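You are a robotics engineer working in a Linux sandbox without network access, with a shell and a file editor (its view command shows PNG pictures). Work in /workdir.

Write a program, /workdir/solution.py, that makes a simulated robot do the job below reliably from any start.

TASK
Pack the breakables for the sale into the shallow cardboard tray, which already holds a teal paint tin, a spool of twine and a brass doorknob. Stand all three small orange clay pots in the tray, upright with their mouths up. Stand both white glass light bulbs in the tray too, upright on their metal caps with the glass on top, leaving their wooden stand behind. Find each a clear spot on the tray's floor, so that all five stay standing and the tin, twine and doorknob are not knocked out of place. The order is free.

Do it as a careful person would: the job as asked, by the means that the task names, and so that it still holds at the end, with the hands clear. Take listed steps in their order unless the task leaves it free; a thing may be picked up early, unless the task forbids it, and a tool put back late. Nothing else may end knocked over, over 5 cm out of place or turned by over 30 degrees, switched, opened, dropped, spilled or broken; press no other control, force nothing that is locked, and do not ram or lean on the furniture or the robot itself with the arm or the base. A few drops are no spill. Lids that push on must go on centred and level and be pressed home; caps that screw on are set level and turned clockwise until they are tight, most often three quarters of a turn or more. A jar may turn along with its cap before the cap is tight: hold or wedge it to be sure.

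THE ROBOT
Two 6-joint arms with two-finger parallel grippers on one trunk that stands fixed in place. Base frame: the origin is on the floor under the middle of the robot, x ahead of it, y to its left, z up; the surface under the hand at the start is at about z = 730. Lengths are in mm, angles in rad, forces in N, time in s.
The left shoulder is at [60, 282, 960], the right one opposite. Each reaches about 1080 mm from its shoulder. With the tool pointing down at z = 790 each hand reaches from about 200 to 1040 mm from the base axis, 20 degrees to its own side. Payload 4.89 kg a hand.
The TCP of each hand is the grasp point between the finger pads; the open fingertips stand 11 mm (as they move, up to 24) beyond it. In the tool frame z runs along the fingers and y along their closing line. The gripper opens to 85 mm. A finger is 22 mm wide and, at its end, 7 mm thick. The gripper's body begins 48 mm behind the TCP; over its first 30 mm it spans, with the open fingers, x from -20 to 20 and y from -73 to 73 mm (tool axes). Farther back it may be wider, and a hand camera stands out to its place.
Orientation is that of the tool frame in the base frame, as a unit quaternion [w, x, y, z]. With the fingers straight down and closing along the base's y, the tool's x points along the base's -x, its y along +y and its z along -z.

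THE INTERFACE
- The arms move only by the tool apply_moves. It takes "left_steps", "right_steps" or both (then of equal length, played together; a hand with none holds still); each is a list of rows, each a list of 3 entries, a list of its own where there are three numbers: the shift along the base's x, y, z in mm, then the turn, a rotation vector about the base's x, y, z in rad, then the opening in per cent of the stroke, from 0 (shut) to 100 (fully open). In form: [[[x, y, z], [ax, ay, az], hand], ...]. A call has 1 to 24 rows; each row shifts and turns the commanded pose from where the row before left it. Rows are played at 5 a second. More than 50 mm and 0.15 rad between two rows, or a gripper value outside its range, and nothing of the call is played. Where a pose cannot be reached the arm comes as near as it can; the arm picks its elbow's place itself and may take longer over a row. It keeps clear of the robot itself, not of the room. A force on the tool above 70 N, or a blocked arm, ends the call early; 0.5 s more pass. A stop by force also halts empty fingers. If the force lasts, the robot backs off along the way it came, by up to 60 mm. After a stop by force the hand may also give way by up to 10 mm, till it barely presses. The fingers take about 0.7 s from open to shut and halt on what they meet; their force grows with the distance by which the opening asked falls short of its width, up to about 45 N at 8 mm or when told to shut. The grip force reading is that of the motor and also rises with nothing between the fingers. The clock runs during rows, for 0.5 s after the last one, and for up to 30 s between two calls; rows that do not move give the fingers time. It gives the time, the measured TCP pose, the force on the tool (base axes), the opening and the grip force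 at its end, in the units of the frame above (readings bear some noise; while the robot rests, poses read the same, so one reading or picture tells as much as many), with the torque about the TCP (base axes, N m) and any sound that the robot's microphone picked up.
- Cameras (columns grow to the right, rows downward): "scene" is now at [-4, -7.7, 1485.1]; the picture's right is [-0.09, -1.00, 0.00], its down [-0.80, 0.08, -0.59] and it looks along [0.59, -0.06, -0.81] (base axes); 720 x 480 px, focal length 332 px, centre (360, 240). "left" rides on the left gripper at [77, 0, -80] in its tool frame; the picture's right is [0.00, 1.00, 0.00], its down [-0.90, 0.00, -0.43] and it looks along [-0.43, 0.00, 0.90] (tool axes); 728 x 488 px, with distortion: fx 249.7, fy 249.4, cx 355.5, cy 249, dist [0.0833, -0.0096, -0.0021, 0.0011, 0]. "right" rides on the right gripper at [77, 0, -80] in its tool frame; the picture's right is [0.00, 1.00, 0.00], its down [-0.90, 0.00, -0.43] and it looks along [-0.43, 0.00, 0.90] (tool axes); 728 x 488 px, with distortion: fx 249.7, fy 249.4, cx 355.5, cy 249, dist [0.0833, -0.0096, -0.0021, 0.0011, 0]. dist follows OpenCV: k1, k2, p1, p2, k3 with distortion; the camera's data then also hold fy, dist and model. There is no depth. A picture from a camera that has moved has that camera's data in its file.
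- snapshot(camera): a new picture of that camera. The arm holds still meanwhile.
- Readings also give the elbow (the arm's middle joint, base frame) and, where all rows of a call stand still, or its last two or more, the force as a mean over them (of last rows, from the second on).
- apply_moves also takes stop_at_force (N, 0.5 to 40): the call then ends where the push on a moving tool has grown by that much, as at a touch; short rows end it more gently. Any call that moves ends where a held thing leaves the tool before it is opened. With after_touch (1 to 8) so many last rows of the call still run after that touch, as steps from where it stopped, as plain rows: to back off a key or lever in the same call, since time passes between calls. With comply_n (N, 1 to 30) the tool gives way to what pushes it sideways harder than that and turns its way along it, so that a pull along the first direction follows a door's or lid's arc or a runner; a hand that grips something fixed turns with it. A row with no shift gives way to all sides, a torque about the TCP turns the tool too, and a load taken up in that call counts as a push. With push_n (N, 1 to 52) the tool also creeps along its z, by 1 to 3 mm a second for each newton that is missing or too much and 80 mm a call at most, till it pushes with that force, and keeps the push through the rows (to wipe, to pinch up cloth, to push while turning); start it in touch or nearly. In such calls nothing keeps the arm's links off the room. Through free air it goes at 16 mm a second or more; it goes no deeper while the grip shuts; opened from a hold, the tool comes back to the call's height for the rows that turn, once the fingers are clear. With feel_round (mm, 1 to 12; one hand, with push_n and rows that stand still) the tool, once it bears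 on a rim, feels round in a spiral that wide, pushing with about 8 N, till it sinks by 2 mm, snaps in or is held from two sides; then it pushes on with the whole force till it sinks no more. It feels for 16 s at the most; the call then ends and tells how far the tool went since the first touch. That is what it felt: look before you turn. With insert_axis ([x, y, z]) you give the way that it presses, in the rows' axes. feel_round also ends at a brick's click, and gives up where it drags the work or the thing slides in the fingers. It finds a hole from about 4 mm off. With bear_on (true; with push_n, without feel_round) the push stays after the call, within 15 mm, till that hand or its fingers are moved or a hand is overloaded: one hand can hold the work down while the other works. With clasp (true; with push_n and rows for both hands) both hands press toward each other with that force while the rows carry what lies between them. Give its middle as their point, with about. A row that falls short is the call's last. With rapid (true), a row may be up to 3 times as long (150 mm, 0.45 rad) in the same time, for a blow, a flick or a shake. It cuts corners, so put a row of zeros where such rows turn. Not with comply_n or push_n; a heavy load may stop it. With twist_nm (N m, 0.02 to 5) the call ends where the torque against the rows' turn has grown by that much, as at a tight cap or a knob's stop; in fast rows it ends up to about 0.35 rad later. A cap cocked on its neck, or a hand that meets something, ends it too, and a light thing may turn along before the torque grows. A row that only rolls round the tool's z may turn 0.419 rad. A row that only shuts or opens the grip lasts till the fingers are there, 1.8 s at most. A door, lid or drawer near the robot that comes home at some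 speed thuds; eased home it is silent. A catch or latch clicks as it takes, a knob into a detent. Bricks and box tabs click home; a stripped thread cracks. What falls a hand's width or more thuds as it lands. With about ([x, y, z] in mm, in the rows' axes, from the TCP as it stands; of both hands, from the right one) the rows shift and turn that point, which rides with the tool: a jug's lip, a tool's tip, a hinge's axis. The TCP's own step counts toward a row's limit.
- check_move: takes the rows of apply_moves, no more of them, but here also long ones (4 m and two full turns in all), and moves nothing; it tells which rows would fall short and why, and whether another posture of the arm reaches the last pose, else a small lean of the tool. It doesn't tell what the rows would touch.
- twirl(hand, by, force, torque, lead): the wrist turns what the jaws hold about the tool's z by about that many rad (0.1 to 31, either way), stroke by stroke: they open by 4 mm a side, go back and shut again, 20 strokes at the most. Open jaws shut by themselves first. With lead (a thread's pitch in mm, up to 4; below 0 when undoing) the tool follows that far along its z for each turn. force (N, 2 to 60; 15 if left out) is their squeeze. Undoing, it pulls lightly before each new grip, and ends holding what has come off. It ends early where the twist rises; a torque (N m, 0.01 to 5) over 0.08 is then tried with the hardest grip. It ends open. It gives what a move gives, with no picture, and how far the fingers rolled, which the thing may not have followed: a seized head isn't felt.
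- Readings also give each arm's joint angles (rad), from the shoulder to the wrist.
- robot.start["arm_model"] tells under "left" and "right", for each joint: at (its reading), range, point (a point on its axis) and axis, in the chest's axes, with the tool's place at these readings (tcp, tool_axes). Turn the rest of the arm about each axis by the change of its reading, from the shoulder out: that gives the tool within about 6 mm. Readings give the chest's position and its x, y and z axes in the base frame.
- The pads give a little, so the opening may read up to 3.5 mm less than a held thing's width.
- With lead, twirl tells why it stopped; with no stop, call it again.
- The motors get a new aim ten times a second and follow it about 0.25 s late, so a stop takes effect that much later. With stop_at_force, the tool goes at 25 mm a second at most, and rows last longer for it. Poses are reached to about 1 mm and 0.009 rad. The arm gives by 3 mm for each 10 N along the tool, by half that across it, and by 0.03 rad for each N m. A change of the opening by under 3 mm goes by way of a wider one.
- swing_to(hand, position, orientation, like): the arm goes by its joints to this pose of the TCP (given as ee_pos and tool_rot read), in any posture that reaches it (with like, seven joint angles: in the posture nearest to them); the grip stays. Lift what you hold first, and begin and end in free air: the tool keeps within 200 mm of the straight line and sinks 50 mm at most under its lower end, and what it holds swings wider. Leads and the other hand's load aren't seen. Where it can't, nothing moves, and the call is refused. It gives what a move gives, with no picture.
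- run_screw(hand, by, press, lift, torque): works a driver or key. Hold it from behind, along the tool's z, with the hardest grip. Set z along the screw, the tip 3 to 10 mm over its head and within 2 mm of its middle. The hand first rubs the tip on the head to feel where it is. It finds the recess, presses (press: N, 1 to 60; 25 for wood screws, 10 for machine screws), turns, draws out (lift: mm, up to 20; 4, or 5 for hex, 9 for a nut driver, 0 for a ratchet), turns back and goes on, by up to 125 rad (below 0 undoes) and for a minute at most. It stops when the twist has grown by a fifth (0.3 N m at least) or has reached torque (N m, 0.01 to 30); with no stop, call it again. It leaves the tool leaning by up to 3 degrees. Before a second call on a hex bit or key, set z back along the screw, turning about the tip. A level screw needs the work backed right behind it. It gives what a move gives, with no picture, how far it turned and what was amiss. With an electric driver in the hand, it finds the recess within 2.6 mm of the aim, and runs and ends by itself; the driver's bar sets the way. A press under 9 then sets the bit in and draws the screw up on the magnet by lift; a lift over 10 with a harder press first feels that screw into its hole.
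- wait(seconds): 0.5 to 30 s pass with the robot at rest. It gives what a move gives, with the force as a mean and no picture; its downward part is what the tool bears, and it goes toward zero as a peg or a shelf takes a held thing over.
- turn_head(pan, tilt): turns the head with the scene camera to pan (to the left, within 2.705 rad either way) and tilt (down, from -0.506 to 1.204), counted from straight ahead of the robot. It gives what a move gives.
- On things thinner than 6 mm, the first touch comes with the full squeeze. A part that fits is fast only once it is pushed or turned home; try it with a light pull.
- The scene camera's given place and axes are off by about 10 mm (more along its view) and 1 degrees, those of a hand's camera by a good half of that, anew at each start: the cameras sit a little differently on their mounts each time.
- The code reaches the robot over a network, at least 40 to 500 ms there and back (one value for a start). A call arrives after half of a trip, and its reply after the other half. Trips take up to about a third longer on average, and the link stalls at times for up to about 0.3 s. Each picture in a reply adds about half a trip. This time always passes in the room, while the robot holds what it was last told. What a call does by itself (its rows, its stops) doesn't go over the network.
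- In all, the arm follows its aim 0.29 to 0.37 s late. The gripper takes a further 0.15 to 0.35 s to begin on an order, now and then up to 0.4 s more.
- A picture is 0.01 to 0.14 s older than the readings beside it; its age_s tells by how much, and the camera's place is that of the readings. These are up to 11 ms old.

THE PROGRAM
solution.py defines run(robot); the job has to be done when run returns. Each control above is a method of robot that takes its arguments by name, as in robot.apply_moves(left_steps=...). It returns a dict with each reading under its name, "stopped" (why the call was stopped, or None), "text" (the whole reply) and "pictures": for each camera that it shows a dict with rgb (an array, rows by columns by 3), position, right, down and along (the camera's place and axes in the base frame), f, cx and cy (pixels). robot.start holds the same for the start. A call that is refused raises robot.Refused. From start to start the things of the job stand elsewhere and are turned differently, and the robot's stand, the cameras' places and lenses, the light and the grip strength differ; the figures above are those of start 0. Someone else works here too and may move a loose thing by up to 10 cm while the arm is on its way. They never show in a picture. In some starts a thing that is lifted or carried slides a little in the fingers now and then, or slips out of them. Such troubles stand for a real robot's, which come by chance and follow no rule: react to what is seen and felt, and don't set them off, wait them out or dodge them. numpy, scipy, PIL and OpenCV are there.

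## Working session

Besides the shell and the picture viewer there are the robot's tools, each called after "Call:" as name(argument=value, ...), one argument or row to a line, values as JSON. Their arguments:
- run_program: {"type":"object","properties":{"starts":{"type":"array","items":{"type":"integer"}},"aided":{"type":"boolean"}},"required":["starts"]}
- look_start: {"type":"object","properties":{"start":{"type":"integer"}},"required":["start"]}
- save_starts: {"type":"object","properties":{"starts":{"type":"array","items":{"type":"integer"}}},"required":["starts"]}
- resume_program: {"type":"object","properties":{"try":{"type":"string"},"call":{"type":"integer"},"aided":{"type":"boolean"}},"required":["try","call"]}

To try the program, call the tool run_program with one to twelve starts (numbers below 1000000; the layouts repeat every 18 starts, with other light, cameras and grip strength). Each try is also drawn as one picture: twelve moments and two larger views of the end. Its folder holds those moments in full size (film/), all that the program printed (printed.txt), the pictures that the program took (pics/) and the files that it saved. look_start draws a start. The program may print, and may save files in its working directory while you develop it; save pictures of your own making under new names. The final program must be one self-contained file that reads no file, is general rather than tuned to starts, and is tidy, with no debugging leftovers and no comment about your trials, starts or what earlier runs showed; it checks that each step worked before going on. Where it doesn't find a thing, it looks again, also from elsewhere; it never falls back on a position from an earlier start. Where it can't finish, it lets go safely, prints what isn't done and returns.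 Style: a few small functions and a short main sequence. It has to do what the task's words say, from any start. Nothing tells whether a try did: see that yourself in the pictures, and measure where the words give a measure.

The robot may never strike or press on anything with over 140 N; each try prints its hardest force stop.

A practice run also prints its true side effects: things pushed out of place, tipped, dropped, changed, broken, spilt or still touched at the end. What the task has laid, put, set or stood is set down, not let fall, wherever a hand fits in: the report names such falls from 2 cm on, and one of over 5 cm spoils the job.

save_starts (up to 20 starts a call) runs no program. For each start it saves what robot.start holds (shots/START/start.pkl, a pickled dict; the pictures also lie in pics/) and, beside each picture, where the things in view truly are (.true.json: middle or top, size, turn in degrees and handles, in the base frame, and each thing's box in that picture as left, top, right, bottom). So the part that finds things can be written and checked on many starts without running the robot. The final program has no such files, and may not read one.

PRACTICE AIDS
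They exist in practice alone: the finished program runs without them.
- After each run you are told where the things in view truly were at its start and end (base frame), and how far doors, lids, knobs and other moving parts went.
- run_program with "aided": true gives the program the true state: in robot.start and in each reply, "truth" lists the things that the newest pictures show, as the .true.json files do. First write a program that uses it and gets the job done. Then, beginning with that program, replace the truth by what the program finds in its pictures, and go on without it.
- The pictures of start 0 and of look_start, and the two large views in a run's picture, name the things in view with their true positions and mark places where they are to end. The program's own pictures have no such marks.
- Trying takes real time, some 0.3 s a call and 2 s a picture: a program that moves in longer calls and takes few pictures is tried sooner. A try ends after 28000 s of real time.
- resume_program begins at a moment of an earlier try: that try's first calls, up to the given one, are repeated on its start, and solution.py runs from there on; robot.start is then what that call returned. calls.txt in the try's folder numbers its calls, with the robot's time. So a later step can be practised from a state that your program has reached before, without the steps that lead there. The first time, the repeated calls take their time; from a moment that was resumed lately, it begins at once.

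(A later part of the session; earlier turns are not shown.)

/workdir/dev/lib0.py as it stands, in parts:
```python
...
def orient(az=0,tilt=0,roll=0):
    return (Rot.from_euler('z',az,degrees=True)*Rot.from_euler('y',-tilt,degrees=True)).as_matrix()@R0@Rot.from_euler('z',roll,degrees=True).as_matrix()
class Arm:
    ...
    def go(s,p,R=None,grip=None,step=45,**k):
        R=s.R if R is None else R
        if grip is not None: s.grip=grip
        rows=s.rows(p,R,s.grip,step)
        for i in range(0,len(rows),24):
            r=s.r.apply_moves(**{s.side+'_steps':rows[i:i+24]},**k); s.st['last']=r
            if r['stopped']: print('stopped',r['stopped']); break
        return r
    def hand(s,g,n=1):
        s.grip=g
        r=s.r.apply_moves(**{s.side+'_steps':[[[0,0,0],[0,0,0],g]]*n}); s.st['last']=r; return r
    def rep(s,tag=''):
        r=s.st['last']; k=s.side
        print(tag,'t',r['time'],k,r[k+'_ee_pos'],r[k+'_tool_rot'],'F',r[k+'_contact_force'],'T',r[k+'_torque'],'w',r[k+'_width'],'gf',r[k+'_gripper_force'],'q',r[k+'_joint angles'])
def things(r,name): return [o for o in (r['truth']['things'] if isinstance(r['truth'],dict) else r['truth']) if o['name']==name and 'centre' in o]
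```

View /workdir/runs/002_start0/film.png

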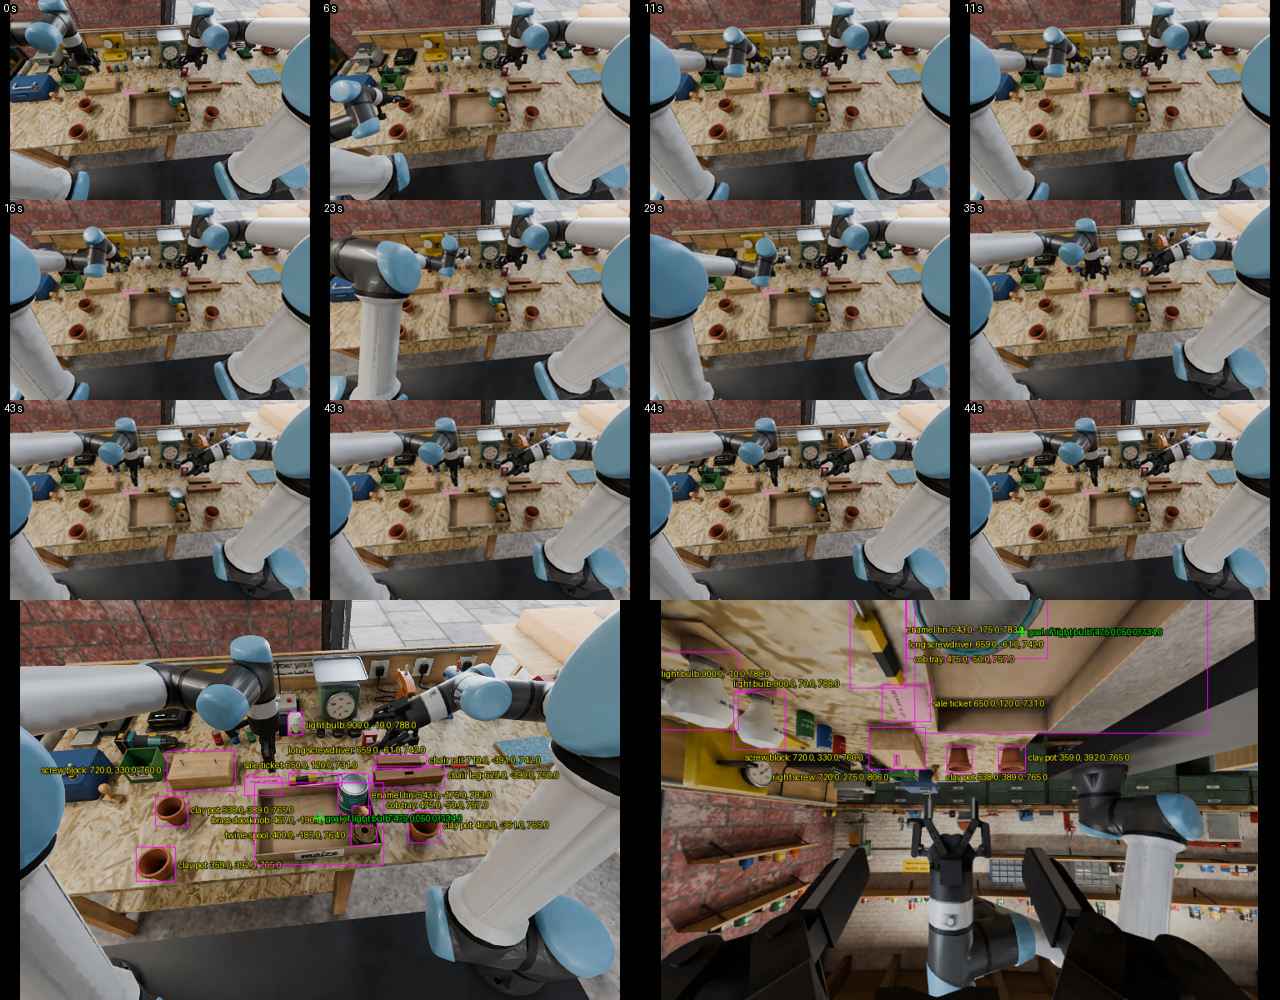

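```bash
cd /workdir; cat > dev/mont.py <<'EOF'
import sys
from PIL import Image, ImageDraw
def mont(files,out,cols=2,scale=1.0,rot=False):
    ims=[Image.open(f).convert('RGB') for f in files]
    w=int(728*scale);h=int(488*scale)
    W=Image.new('RGB',(w*cols,h*((len(ims)+cols-1)//cols)))
    for i,(im,f) in enumerate(zip(ims,files)):
        if rot and 'scene' not in f: im=im.rotate(180)
        im=im.resize((int(im.width*scale),int(im.height*scale)),Image.LANCZOS)
        ImageDraw.Draw(im).text((4,4),'/'.join(f.split('/')[-3:]),fill=(0,255,0))
        W.paste(im,((i%cols)*w,(i//cols)*h))
    W.save(out)
if __name__=='__main__':
    mont(sys.argv[4:],sys.argv[1],int(sys.argv[2]),float(sys.argv[3]),True)
EOF
P=runs/002_start0/pics; python3 dev/mont.py v.png 2 1 $P/002_left.png $P/004_left.png $P/008_left.png $P/049_left.png $P/051_left.png $P/060_left.png
python3 -c "
from PIL import Image
P='runs/002_start0/pics/'
W=Image.new('RGB',(1500,700))
for i,n in enumerate(['057_right','059_right','063_right']):
    im=Image.open(P+n+'.png').crop((290,200,415,375)).rotate(180).resize((500,700),Image.LANCZOS); W.paste(im,(500*i,0))
W.save('v2.png')"
```

```text
(no output)
```

View /workdir/v.png

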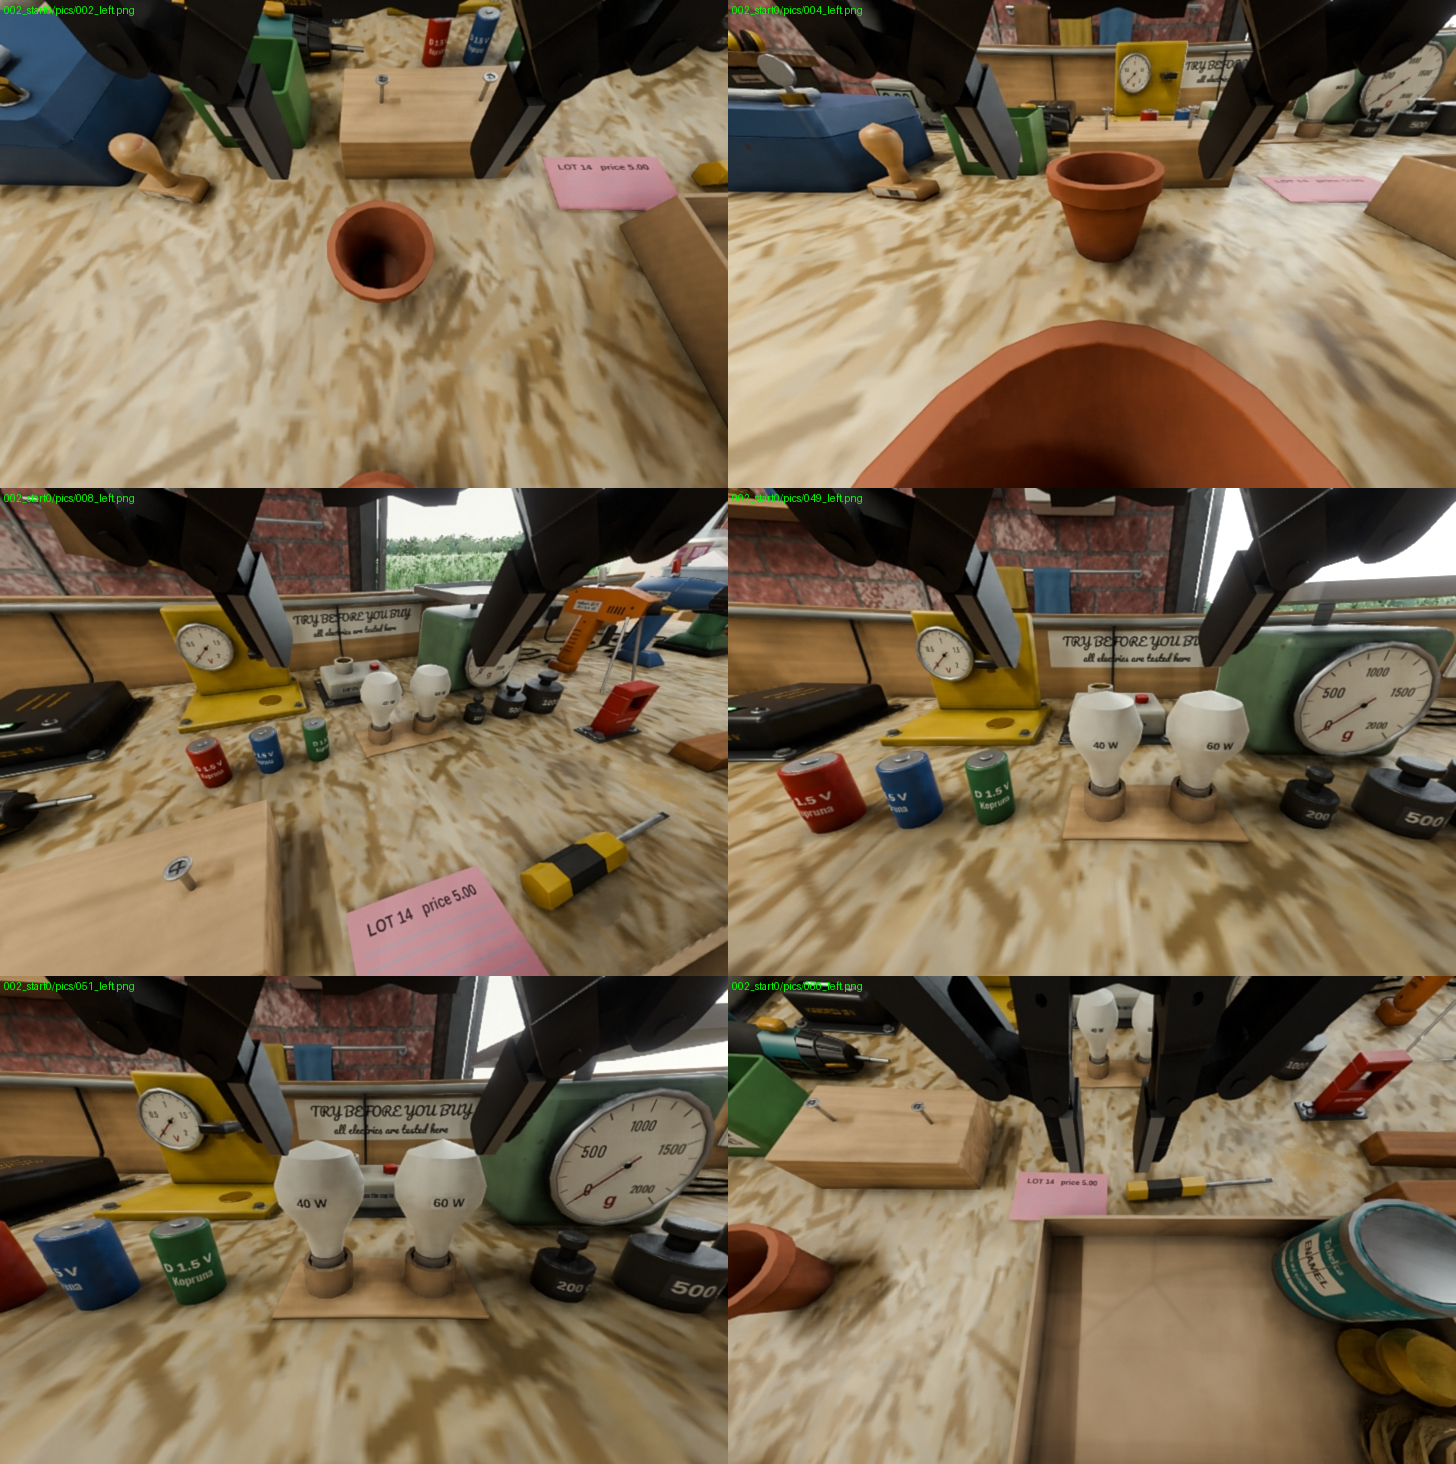

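View /workdir/v2.png

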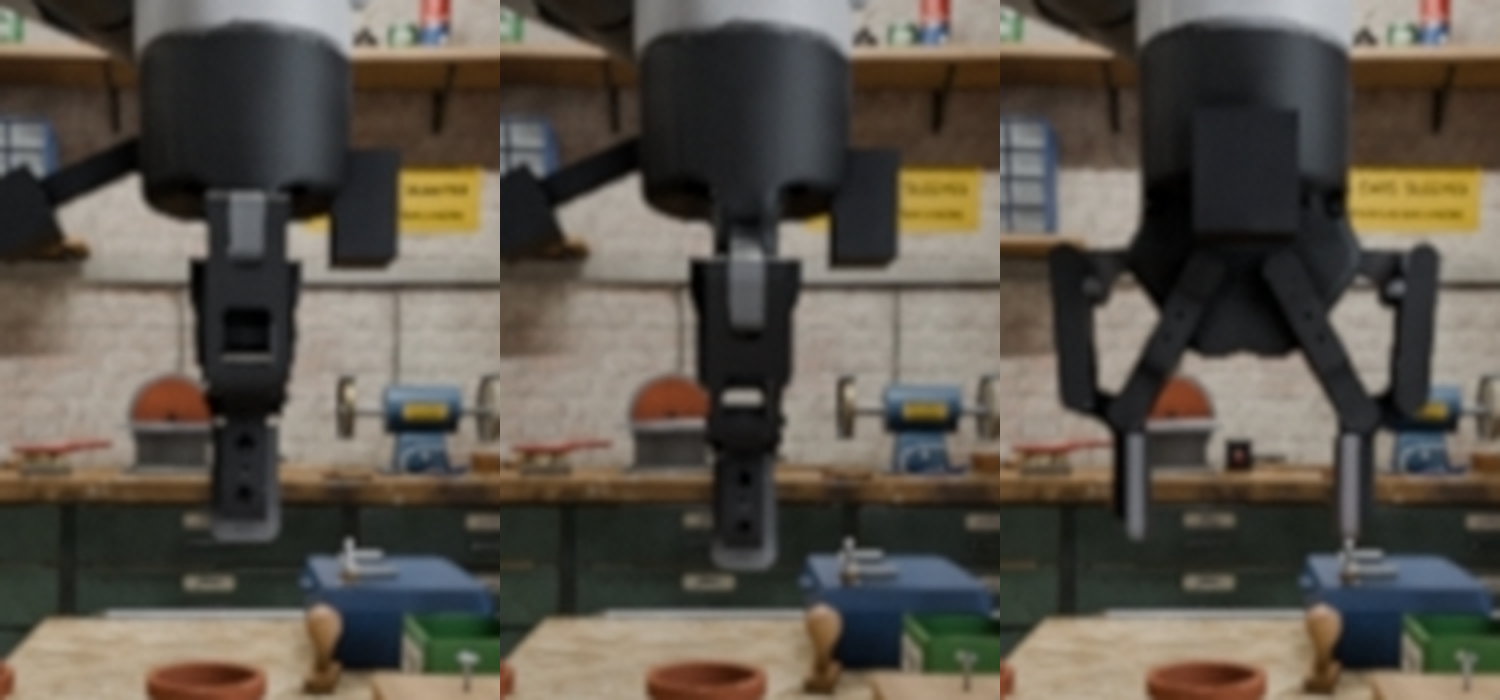

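```bash
cd /workdir; cat > dev/vis.py <<'EOF'
import json, numpy as np, cv2
from PIL import Image
def load(path):
    c=json.load(open(path.replace('.png','.json')))
    for k in ('position','right','down','along','dist'):
        if k in c: c[k]=np.array(c[k],float)
    c['rgb']=np.array(Image.open(path).convert('RGB')); return c
def proj(c,P):
    P=np.asarray(P,float); d=P-c['position']
    z=d@c['along']; x=d@c['right']/z; y=d@c['down']/z
    if 'dist' in c:
        k1,k2,p1,p2,k3=c['dist']; r2=x*x+y*y; g=1+k1*r2+k2*r2*r2+k3*r2**3
        x,y=x*g+2*p1*x*y+p2*(r2+2*x*x), y*g+p1*(r2+2*y*y)+2*p2*x*y
    return np.stack([c['f']*x+c['cx'],c.get('fy',c['f'])*y+c['cy']],-1)
def plane_view(c,o,u,v,nu,nv,res):
    a=np.arange(-nu,nu,res); b=np.arange(nv[1],nv[0],-res)
    P=np.array(o)+a[None,:,None]*np.array(u)+b[:,None,None]*np.array(v)
    uv=proj(c,P).astype(np.float32)
    return cv2.remap(c['rgb'],uv[...,0],uv[...,1],cv2.INTER_CUBIC)
EOF
python3 - <<'EOF'
import sys; sys.path.insert(0,'dev')
from vis import *
P='runs/002_start0/pics/'
outs=[]
for f,o in (('051_left',[900,70,738]),('051_left',[900,-10,738]),('004_left',[538,389,730])):
    c=load(P+f+'.png'); d=np.array(o)-c['position']; d[2]=0; d/=np.linalg.norm(d); u=np.cross(d,[0,0,1])
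    im=plane_view(c,o,u,[0,0,1],50,(-20,120),0.2).copy()
    for z in range(-20,120,10):
        y=int((120-z)*5); cv2.line(im,(0,y),(500,y),(0,255,0) ,1); cv2.putText(im,str(z),(2,y-2),0,.5,(0,0,255),1)
    for x in range(-50,50,10):
        cv2.line(im,((x+50)*5,0),((x+50)*5,700),(0,255,0),1)
    outs.append(im)
Image.fromarray(np.hstack(outs)).save('v.png')
EOF
```

```text
(no output)
```

View /workdir/v.png

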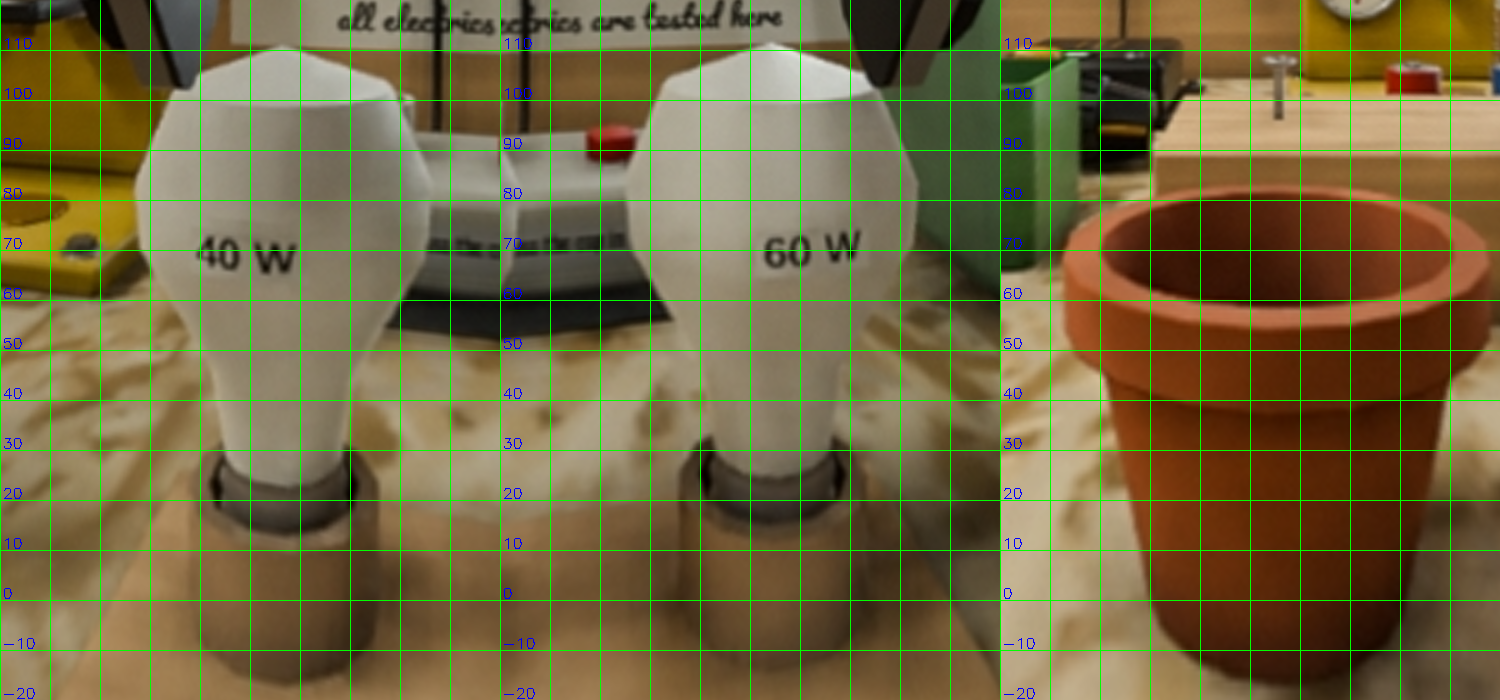

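```bash
cd /workdir; cat > dev/e2.py <<'EOF'
def show(robot,cam,name):
    r=robot.snapshot(camera=cam)
    print('   ',[(o['centre'],o['tilt'],o['foot_top_z']) for o in things(r,name)])
def run(robot):
    st={'last':robot.start}
    L=Arm(robot,'left',st); Rr=Arm(robot,'right',st)
    # pinch, upright tool
    L.go([538,389+36,880],grip=40); L.go([538,389+36,798],step=25); L.rep('down')
    L.hand(0); L.rep('shut'); show(robot,'left','clay pot')
    L.go(L.p+[0,0,80]); L.rep('up'); show(robot,'left','clay pot')
    L.go([535,70+36,880]); L.go([535,70+36,812]); 
    r=L.go([535,70+36,790],step=3,stop_at_force=3); L.rep('touch'); print(r['text'][:300]); show(robot,'left','clay pot')
    L.hand(35); L.rep('open'); show(robot,'left','clay pot')
    L.go(L.p+[0,0,90])
    # outer grasp
    L.go([359,392,890],grip=100); L.go([359,392,830]);L.go([359,392,830]); L.go([359,392,785],step=10,stop_at_force=4); L.rep('down')
    L.hand(80); L.rep('shut'); show(robot,'left','clay pot')
    L.go(L.p+[0,0,90]); L.rep('up'); show(robot,'left','clay pot')
    L.go([415,60,875]); L.go([415,60,800]); 
    r=L.go([415,60,780],step=3,stop_at_force=3); L.rep('touch'); show(robot,'left','clay pot')
    L.hand(100); L.rep('open'); show(robot,'left','clay pot')
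    L.go(L.p+[0,0,130])
    for by,spot,tl in ((70,[540,-60],0),(-10,[440,-70],6)):
        R=orient(0,30); z=R[:,2]; g=np.array([900,by,813.])
        L.go([760,by,950],R,grip=85); L.go(g-70*z); show(robot,'left','light bulb'); L.go(g,step=15); L.go(g); L.rep('at'); show(robot,'left','light bulb')
        for w in (62,55,50): L.hand(w/.85,2); L.rep('grip %d'%w)
        show(robot,'left','light bulb')
        L.go(L.p+[0,0,40],step=10); L.rep('up'); show(robot,'left','light bulb')
        L.go(L.p+[0,0,60]); L.go(spot+[915],orient(0,30+tl)); show(robot,'left','light bulb')
        L.go(spot+[820]); L.rep('over'); L.go(spot+[800],step=2,stop_at_force=2); L.rep('touch'); show(robot,'left','light bulb')
        L.hand(80,2); L.rep('open'); show(robot,'left','light bulb')
        L.go(L.p-60*L.R[:,2]); L.go(L.p+[0,0,60]); show(robot,'left','light bulb')
EOF
cat dev/lib0.py dev/e2.py > solution.py
```

```text
(no output)
```

Call:
run_program(
  starts=[0],
  aided=true,
)

```text
start 0: the program ran to its end; ended at 105 s after 74 calls; force stops 0; side effects: none; picture: runs/003_start0/film.png
truly, at the start (base frame, mm): clay pot middle [402.0, -361.0, 765.0], turned -80.0 degrees; cob tray top [475.0, -50.0, 734.0], turned -90.0 degrees; clay pot middle [359.0, 392.0, 765.0], turned -117.0 degrees; clay pot middle [538.0, 389.0, 765.0], turned 6.0 degrees; light bulb middle [900.0, 70.0, 788.0], turned -90.0 degrees; light bulb middle [900.0, -10.0, 788.0], turned -90.0 degrees; enamel tin middle [543.0, -175.0, 783.0], turned 180.0 degrees; twine spool middle [400.0, -185.0, 764.0], turned 180.0 degrees; brass doorknob middle [467.0, -190.0, 764.0], turned 180.0 degrees; right screw middle [720.0, 275.0, 806.0], slid to 0.0 (shut 0.0, open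 24.0); left screw middle [720.0, 385.0, 806.0], slid to 0.0 (shut 0.0, open 24.0); chair leg middle [625.0, -390.0, 750.0], turned -90.0 degrees; screw block middle [720.0, 330.0, 760.0], turned -90.0 degrees; cob tray middle [475.0, -50.0, 757.0], turned -90.0 degrees; chair rail middle [710.0, -391.0, 742.0], turned 176.0 degrees; long screwdriver middle [659.0, -61.0, 742.0], turned -85.0 degrees
truly, at the end (base frame, mm): clay pot middle [402.0, -361.0, 765.0], turned -80.0 degrees; cob tray top [475.0, -50.0, 734.0], turned -90.0 degrees; clay pot middle [415.0, 59.0, 769.0], turned -113.0 degrees; clay pot middle [536.0, 85.0, 769.0], turned 4.0 degrees; light bulb middle [542.0, -59.0, 784.0], turned -90.0 degrees; light bulb middle [446.0, -72.0, 784.0], turned -90.0 degrees; enamel tin middle [543.0, -175.0, 783.0], turned 180.0 degrees; twine spool middle [400.0, -185.0, 764.0], turned 180.0 degrees; brass doorknob middle [467.0, -190.0, 764.0], turned 180.0 degrees; cob tray middle [475.0, -50.0, 757.0], turned -90.0 degrees; chair leg middle [625.0, -390.0, 750.0], turned -90.0 degrees; long screwdriver middle [659.0, -61.0, 742.0], turned -85.0 degrees; chair rail middle [710.0, -391.0, 742.0], turned 176.0 degrees; sale ticket middle [650.0, 120.0, 731.0], turned -92.0 degrees; iron weight middle [900.0, -250.0, 764.0], turned -90.0 degrees; iron weight middle [900.0, -180.0, 759.0], turned -90.0 degrees
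truly, parts that move: right screw slides from 0 (shut) to 24 (open) mm: 0 at the start, 0 to 0 on the way, 0 at the end; left screw slides from 0 (shut) to 24 (open) mm: 0 at the start, 0 to 0 on the way, 0 at the end; cash box lock turns from 0 (shut) to 90 (open) degrees: 0 at the start, 0 to 0 on the way, 0 at the end; bulb tester test key slides from 0 (shut) to 4 (open) mm: -0 at the start, -0 to -0 on the way, -0 at the end; cell tester probe slides from 0 (shut) to 22 (open) mm: -0 at the start, -0 to -0 on the way, -0 at the end; spring scale pan slides from 0 (shut) to 24 (open) mm: 0.1 at the start, 0.1 to 0.1 on the way, 0.1 at the end
.705, 0.665, 0.0, 1.847, 2.927, 1.908, 0.637]
    [([542.0, -59.0, 784.0], 0, [734.0, 835.0]), ([900.0, -10.0, 788.0], 0, [738.0, 839.0])]
    [([542.0, -59.0, 784.0], 0, [734.0, 835.0]), ([900.0, -10.0, 788.0], 0, [738.0, 839.0])]
    [([542.0, -59.0, 784.0], 0, [734.0, 835.0]), ([900.0, -10.0, 788.0], 0, [738.0, 839.0])]
at t 81.3 left [900.3, -9.9, 813.1] [0.259, 0.0, 0.966, 0.0] F [0.2, -0.4, 0.0] T [0.01, 0.0, -0.04] w 72.9 gf 0.0 q [0.379, 1.127, 0.0, 0.881, 2.501, 1.756, 0.332]
    [([542.0, -59.0, 784.0], 0, [734.0, 835.0]), ([900.0, -10.0, 788.0], 0, [738.0, 839.0])]
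grip 62 t 83.4 left [900.4, -9.9, 813.4] [0.259, 0.0, 0.966, 0.0] F [1.0, 0.5, 1.3] T [0.0, -0.02, -0.02] w 62.2 gf 0.0 q [0.379, 1.127, 0.0, 0.881, 2.501, 1.756, 0.332]
grip 55 t 85.0 left [900.4, -9.9, 813.5] [0.259, 0.0, 0.966, 0.0] F [-0.1, 0.4, 0.6] T [0.03, -0.04, 0.03] w 57.4 gf 7.0 q [0.379, 1.127, 0.0, 0.881, 2.501, 1.756, 0.332]
grip 50 t 87.3 left [900.1, -9.8, 813.8] [0.259, 0.0, 0.966, 0.0] F [-0.2, 0.7, -0.1] T [0.02, 0.0, -0.02] w 57.4 gf 26.4 q [0.379, 1.127, 0.0, 0.881, 2.501, 1.756, 0.332]
    [([542.0, -59.0, 784.0], 0, [734.0, 835.0]), ([900.0, -10.0, 789.0], 0, [738.0, 839.0])]
up t 89.5 left [900.1, -9.6, 852.7] [0.259, 0.0, 0.966, 0.0] F [-0.2, -0.4, -1.0] T [0.0, 0.0, 0.03] w 57.4 gf 25.9 q [0.379, 1.08, 0.0, 0.871, 2.443, 1.756, 0.332]
    [([542.0, -59.0, 784.0], 0, [734.0, 835.0]), ([900.0, -10.0, 828.0], 0, [777.0, 879.0])]
    [([542.0, -59.0, 784.0], 0, [734.0, 835.0]), ([444.0, -68.0, 890.0], 6, [837.0, 943.0])]
over t 96.7 left [438.7, -72.4, 821.9] [0.309, 0.0, 0.951, 0.0] F [0.8, -0.1, -0.8] T [0.01, -0.03, -0.03] w 57.4 gf 26.9 q [0.874, 0.593, 0.0, 2.009, 3.04, 2.039, 0.768]
stopped stopped in row 9 (left hand): the force on the tool changed by as much as was asked; the commanded pose now lies on the row's line, as far along as the tool got
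touch t 99.3 left [438.3, -71.0, 810.5] [0.309, 0.0, 0.951, 0.0] F [0.3, -0.5, -0.6] T [-0.06, 0.01, 0.01] w 57.4 gf 26.0 q [0.874, 0.618, 0.0, 2.014, 3.068, 2.037, 0.768]
    [([542.0, -59.0, 784.0], 0, [734.0, 835.0]), ([441.0, -71.0, 785.0], 6, [732.0, 839.0])]
open t 101.5 left [438.2, -71.0, 810.6] [0.308, 0.0, 0.951, 0.0] F [-0.4, 0.2, 0.4] T [0.0, 0.02, -0.03] w 67.8 gf 0.1 q [0.874, 0.618, 0.0, 2.014, 3.068, 2.037, 0.768]
    [([542.0, -59.0, 784.0], 0, [734.0, 835.0]), ([446.0, -72.0, 784.0], 0, [734.0, 835.0])]
    [([542.0, -59.0, 784.0], 0, [734.0, 835.0]), ([446.0, -72.0, 784.0], 0, [734.0, 835.0])]
```

```bash
cd /workdir/runs/003_start0; sed 's/ q \[.*//' printed.txt | cut -c1-220 | head -62; ls pics | grep png | tr '\n' ' '; cd /workdir; python3 dev/mont.py v.png 3 0.7 $(ls runs/003_start0/pics/*left.png | sed -n '2,19p')
```

```text
down t 3.7 left [536.2, 423.4, 798.3] [0.001, 0.001, 1.0, -0.002] F [-0.2, -0.6, 0.8] T [0.04, -0.01, -0.01] w 33.4 gf 0.0
shut t 5.5 left [536.9, 421.5, 802.7] [0.003, 0.002, 1.0, -0.017] F [-1.7, -5.0, 11.9] T [-1.0, 0.07, -0.05] w 9.6 gf 44.8
    [([402.0, -361.0, 765.0], 0, [730.0, 801.0]), ([359.0, 392.0, 765.0], 0, [730.0, 801.0]), ([537.0, 390.0, 767.0], 5, [728.0, 806.0])]
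up t 7.4 left [537.8, 422.9, 878.0] [0.001, 0.001, 1.0, -0.001] F [-0.4, -1.2, -0.6] T [0.03, -0.02, 0.0] w 8.4 gf 45.2
    [([402.0, -361.0, 765.0], 0, [730.0, 801.0]), ([359.0, 392.0, 765.0], 0, [730.0, 801.0]), ([538.0, 394.0, 840.0], 11, [797.0, 882.0])]
stopped stopped in row 3 (left hand): the force on the tool changed by as much as was asked; the commanded pose now lies on the row's line, as far along as the tool got
touch t 13.2 left [536.4, 106.6, 811.7] [0.002, 0.001, 1.0, -0.002] F [0.2, -0.4, 1.2] T [-0.04, -0.01, -0.01] w 8.4 gf 45.3
time: 13.2
left_ee_pos: [536.4, 106.6, 811.7]
left_tool_rot: [0.002, 0.001, 1.0, -0.002]
left_contact_force: [0.2, -0.4, 1.2]
left_torque: [-0.04, -0.01, -0.01]
left_width: 8.4
left_gripper_force: 45.3
left_joint angles: [0.344, 0.456, 0.0, 1.939, 2.4, 1.567, 0.342]
left_elbow: [233.1, 352.1, 1340.2
    [([402.0, -361.0, 765.0], 0, [730.0, 801.0]), ([359.0, 392.0, 765.0], 0, [730.0, 801.0]), ([537.0, 78.0, 774.0], 11, [731.0, 816.0])]
open t 15.2 left [536.3, 106.7, 811.7] [0.001, 0.001, 1.0, -0.002] F [-0.4, -0.6, 0.8] T [0.01, -0.04, -0.03] w 29.6 gf 0.5
    [([402.0, -361.0, 765.0], 0, [730.0, 801.0]), ([359.0, 392.0, 765.0], 0, [730.0, 801.0]), ([536.0, 83.0, 770.0], 2, [733.0, 808.0])]
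down t 25.1 left [358.4, 391.6, 787.2] [-0.001, 0.001, 1.0, 0.0] F [0.0, 0.7, 0.1] T [0.01, 0.01, 0.02] w 85.2 gf 0.2
shut t 27.4 left [359.4, 391.5, 787.4] [-0.001, 0.001, 1.0, 0.001] F [-0.9, -0.8, 2.8] T [0.03, -0.02, 0.0] w 74.7 gf 26.3
    [([402.0, -361.0, 765.0], 0, [730.0, 801.0]), ([359.0, 391.0, 765.0], 0, [730.0, 801.0]), ([536.0, 85.0, 769.0], 0, [734.0, 805.0])]
up t 29.3 left [357.9, 389.8, 875.5] [-0.001, 0.001, 1.0, 0.0] F [-0.5, -0.8, -1.1] T [0.01, -0.06, 0.0] w 74.7 gf 26.3
    [([402.0, -361.0, 765.0], 0, [730.0, 801.0]), ([358.0, 390.0, 854.0], 0, [818.0, 889.0]), ([536.0, 85.0, 769.0], 0, [734.0, 805.0])]
stopped stopped in row 5 (left hand): the force on the tool changed by as much as was asked; the commanded pose now lies on the row's line, as far along as the tool got
touch t 35.6 left [415.8, 59.1, 792.0] [-0.002, 0.001, 1.0, 0.001] F [0.5, 0.6, 0.4] T [0.01, -0.03, 0.0] w 73.6 gf 21.5
    [([402.0, -361.0, 765.0], 0, [730.0, 801.0]), ([415.0, 59.0, 769.0], 0, [734.0, 805.0]), ([536.0, 85.0, 769.0], 0, [734.0, 805.0])]
open t 37.7 left [415.7, 59.1, 792.0] [-0.001, 0.001, 1.0, 0.001] F [-0.5, 0.8, 0.5] T [-0.01, -0.01, 0.02] w 85.2 gf 0.0
    [([402.0, -361.0, 765.0], 0, [730.0, 801.0]), ([415.0, 59.0, 769.0], 0, [734.0, 805.0]), ([536.0, 85.0, 769.0], 0, [734.0, 805.0])]
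    [([900.0, 70.0, 788.0], 0, [738.0, 839.0]), ([900.0, -10.0, 788.0], 0, [738.0, 839.0])]
at t 47.7 left [899.7, 69.4, 813.0] [0.258, 0.0, 0.966, -0.002] F [-0.1, 0.1, 0.8] T [-0.03, 0.01, 0.02] w 72.5 gf 0.0
    [([900.0, 70.0, 788.0], 0, [738.0, 839.0]), ([900.0, -10.0, 788.0], 0, [738.0, 839.0])]
grip 62 t 50.0 left [899.9, 69.6, 813.1] [0.258, 0.001, 0.966, -0.001] F [-0.2, 0.4, 0.5] T [0.0, 0.01, -0.03] w 62.3 gf 0.1
grip 55 t 51.8 left [899.8, 69.6, 813.3] [0.258, 0.001, 0.966, -0.001] F [0.0, -0.7, 0.8] T [0.0, -0.03, 0.02] w 57.5 gf 6.2
grip 50 t 54.3 left [899.7, 69.6, 813.4] [0.258, 0.001, 0.966, -0.001] F [0.6, -0.2, 2.2] T [-0.01, -0.01, 0.02] w 57.5 gf 26.7
    [([900.0, 70.0, 788.0], 0, [738.0, 839.0]), ([900.0, -10.0, 788.0], 0, [738.0, 839.0])]
up t 56.5 left [899.3, 69.7, 852.7] [0.258, 0.001, 0.966, -0.001] F [0.3, 0.5, -0.4] T [-0.04, -0.04, -0.02] w 57.5 gf 26.9
    [([900.0, 70.0, 828.0], 0, [778.0, 879.0]), ([900.0, -10.0, 788.0], 0, [738.0, 839.0])]
    [([541.0, -60.0, 888.0], 1, [837.0, 939.0]), ([900.0, -10.0, 788.0], 0, [738.0, 839.0])]
over t 65.2 left [540.1, -56.9, 819.2] [0.261, -0.002, 0.965, 0.002] F [-0.5, 0.0, 0.4] T [0.02, -0.01, -0.03] w 57.5 gf 26.9
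stopped stopped in row 8 (left hand): the force on the tool changed by as much as was asked; the commanded pose now lies on the row's line, as far along as the tool got
touch t 67.7 left [540.9, -59.6, 809.6] [0.262, -0.002, 0.965, 0.001] F [0.5, -0.1, -0.1] T [-0.03, -0.02, 0.01] w 57.5 gf 26.6
    [([542.0, -59.0, 785.0], 0, [734.0, 835.0]), ([900.0, -10.0, 788.0], 0, [738.0, 839.0])]
open t 69.9 left [540.8, -59.5, 809.6] [0.261, -0.002, 0.965, 0.002] F [-0.2, -0.2, -0.3] T [-0.02, 0.0, -0.03] w 68.1 gf 0.1
    [([542.0, -59.0, 784.0], 0, [734.0, 835.0]), ([900.0, -10.0, 788.0], 0, [738.0, 839.0])]
    [([542.0, -59.0, 784.0], 0, [734.0, 835.0]), ([900.0, -10.0, 788.0], 0, [738.0, 839.0])]
    [([542.0, -59.0, 784.0], 0, [734.0, 835.0]), ([900.0, -10.0, 788.0], 0, [738.0, 839.0])]
at t 81.3 left [900.3, -9.9, 813.1] [0.259, 0.0, 0.966, 0.0] F [0.2, -0.4, 0.0] T [0.01, 0.0, -0.04] w 72.9 gf 0.0
    [([542.0, -59.0, 784.0], 0, [734.0, 835.0]), ([900.0, -10.0, 788.0], 0, [738.0, 839.0])]
grip 62 t 83.4 left [900.4, -9.9, 813.4] [0.259, 0.0, 0.966, 0.0] F [1.0, 0.5, 1.3] T [0.0, -0.02, -0.02] w 62.2 gf 0.0
grip 55 t 85.0 left [900.4, -9.9, 813.5] [0.259, 0.0, 0.966, 0.0] F [-0.1, 0.4, 0.6] T [0.03, -0.04, 0.03] w 57.4 gf 7.0
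grip 50 t 87.3 left [900.1, -9.8, 813.8] [0.259, 0.0, 0.966, 0.0] F [-0.2, 0.7, -0.1] T [0.02, 0.0, -0.02] w 57.4 gf 26.4
    [([542.0, -59.0, 784.0], 0, [734.0, 835.0]), ([900.0, -10.0, 789.0], 0, [738.0, 839.0])]
up t 89.5 left [900.1, -9.6, 852.7] [0.259, 0.0, 0.966, 0.0] F [-0.2, -0.4, -1.0] T [0.0, 0.0, 0.03] w 57.4 gf 25.9
    [([542.0, -59.0, 784.0], 0, [734.0, 835.0]), ([900.0, -10.0, 828.0], 0, [777.0, 879.0])]
    [([542.0, -59.0, 784.0], 0, [734.0, 835.0]), ([444.0, -68.0, 890.0], 6, [837.0, 943.0])]
over t 96.7 left [438.7, -72.4, 821.9] [0.309, 0.0, 0.951, 0.0] F [0.8, -0.1, -0.8] T [0.01, -0.03, -0.03] w 57.4 gf 26.9
stopped stopped in row 9 (left hand): the force on the tool changed by as much as was asked; the commanded pose now lies on the row's line, as far along as the tool got
touch t 99.3 left [438.3, -71.0, 810.5] [0.309, 0.0, 0.951, 0.0] F [0.3, -0.5, -0.6] T [-0.06, 0.01, 0.01] w 57.4 gf 26.0
    [([542.0, -59.0, 784.0], 0, [734.0, 835.0]), ([441.0, -71.0, 785.0], 6, [732.0, 839.0])]
open t 101.5 left [438.2, -71.0, 810.6] [0.308, 0.0, 0.951, 0.0] F [-0.4, 0.2, 0.4] T [0.0, 0.02, -0.03] w 67.8 gf 0.1
    [([542.0, -59.0, 784.0], 0, [734.0, 835.0]), ([446.0, -72.0, 784.0], 0, [734.0, 835.0])]
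000_left.png 000_right.png 000_scene.png 005_left.png 007_left.png 012_left.png 014_left.png 024_left.png 026_left.png 031_left.png 033_left.png 038_left.png 042_left.png 047_left.png 049_left.png 054_left.png 058_left.png 060_left.png 064_left.png 067_left.png 071_left.png 076_left.png 078_left.png 082_left.png 085_left.png 088_left.png 091_left.png 
```

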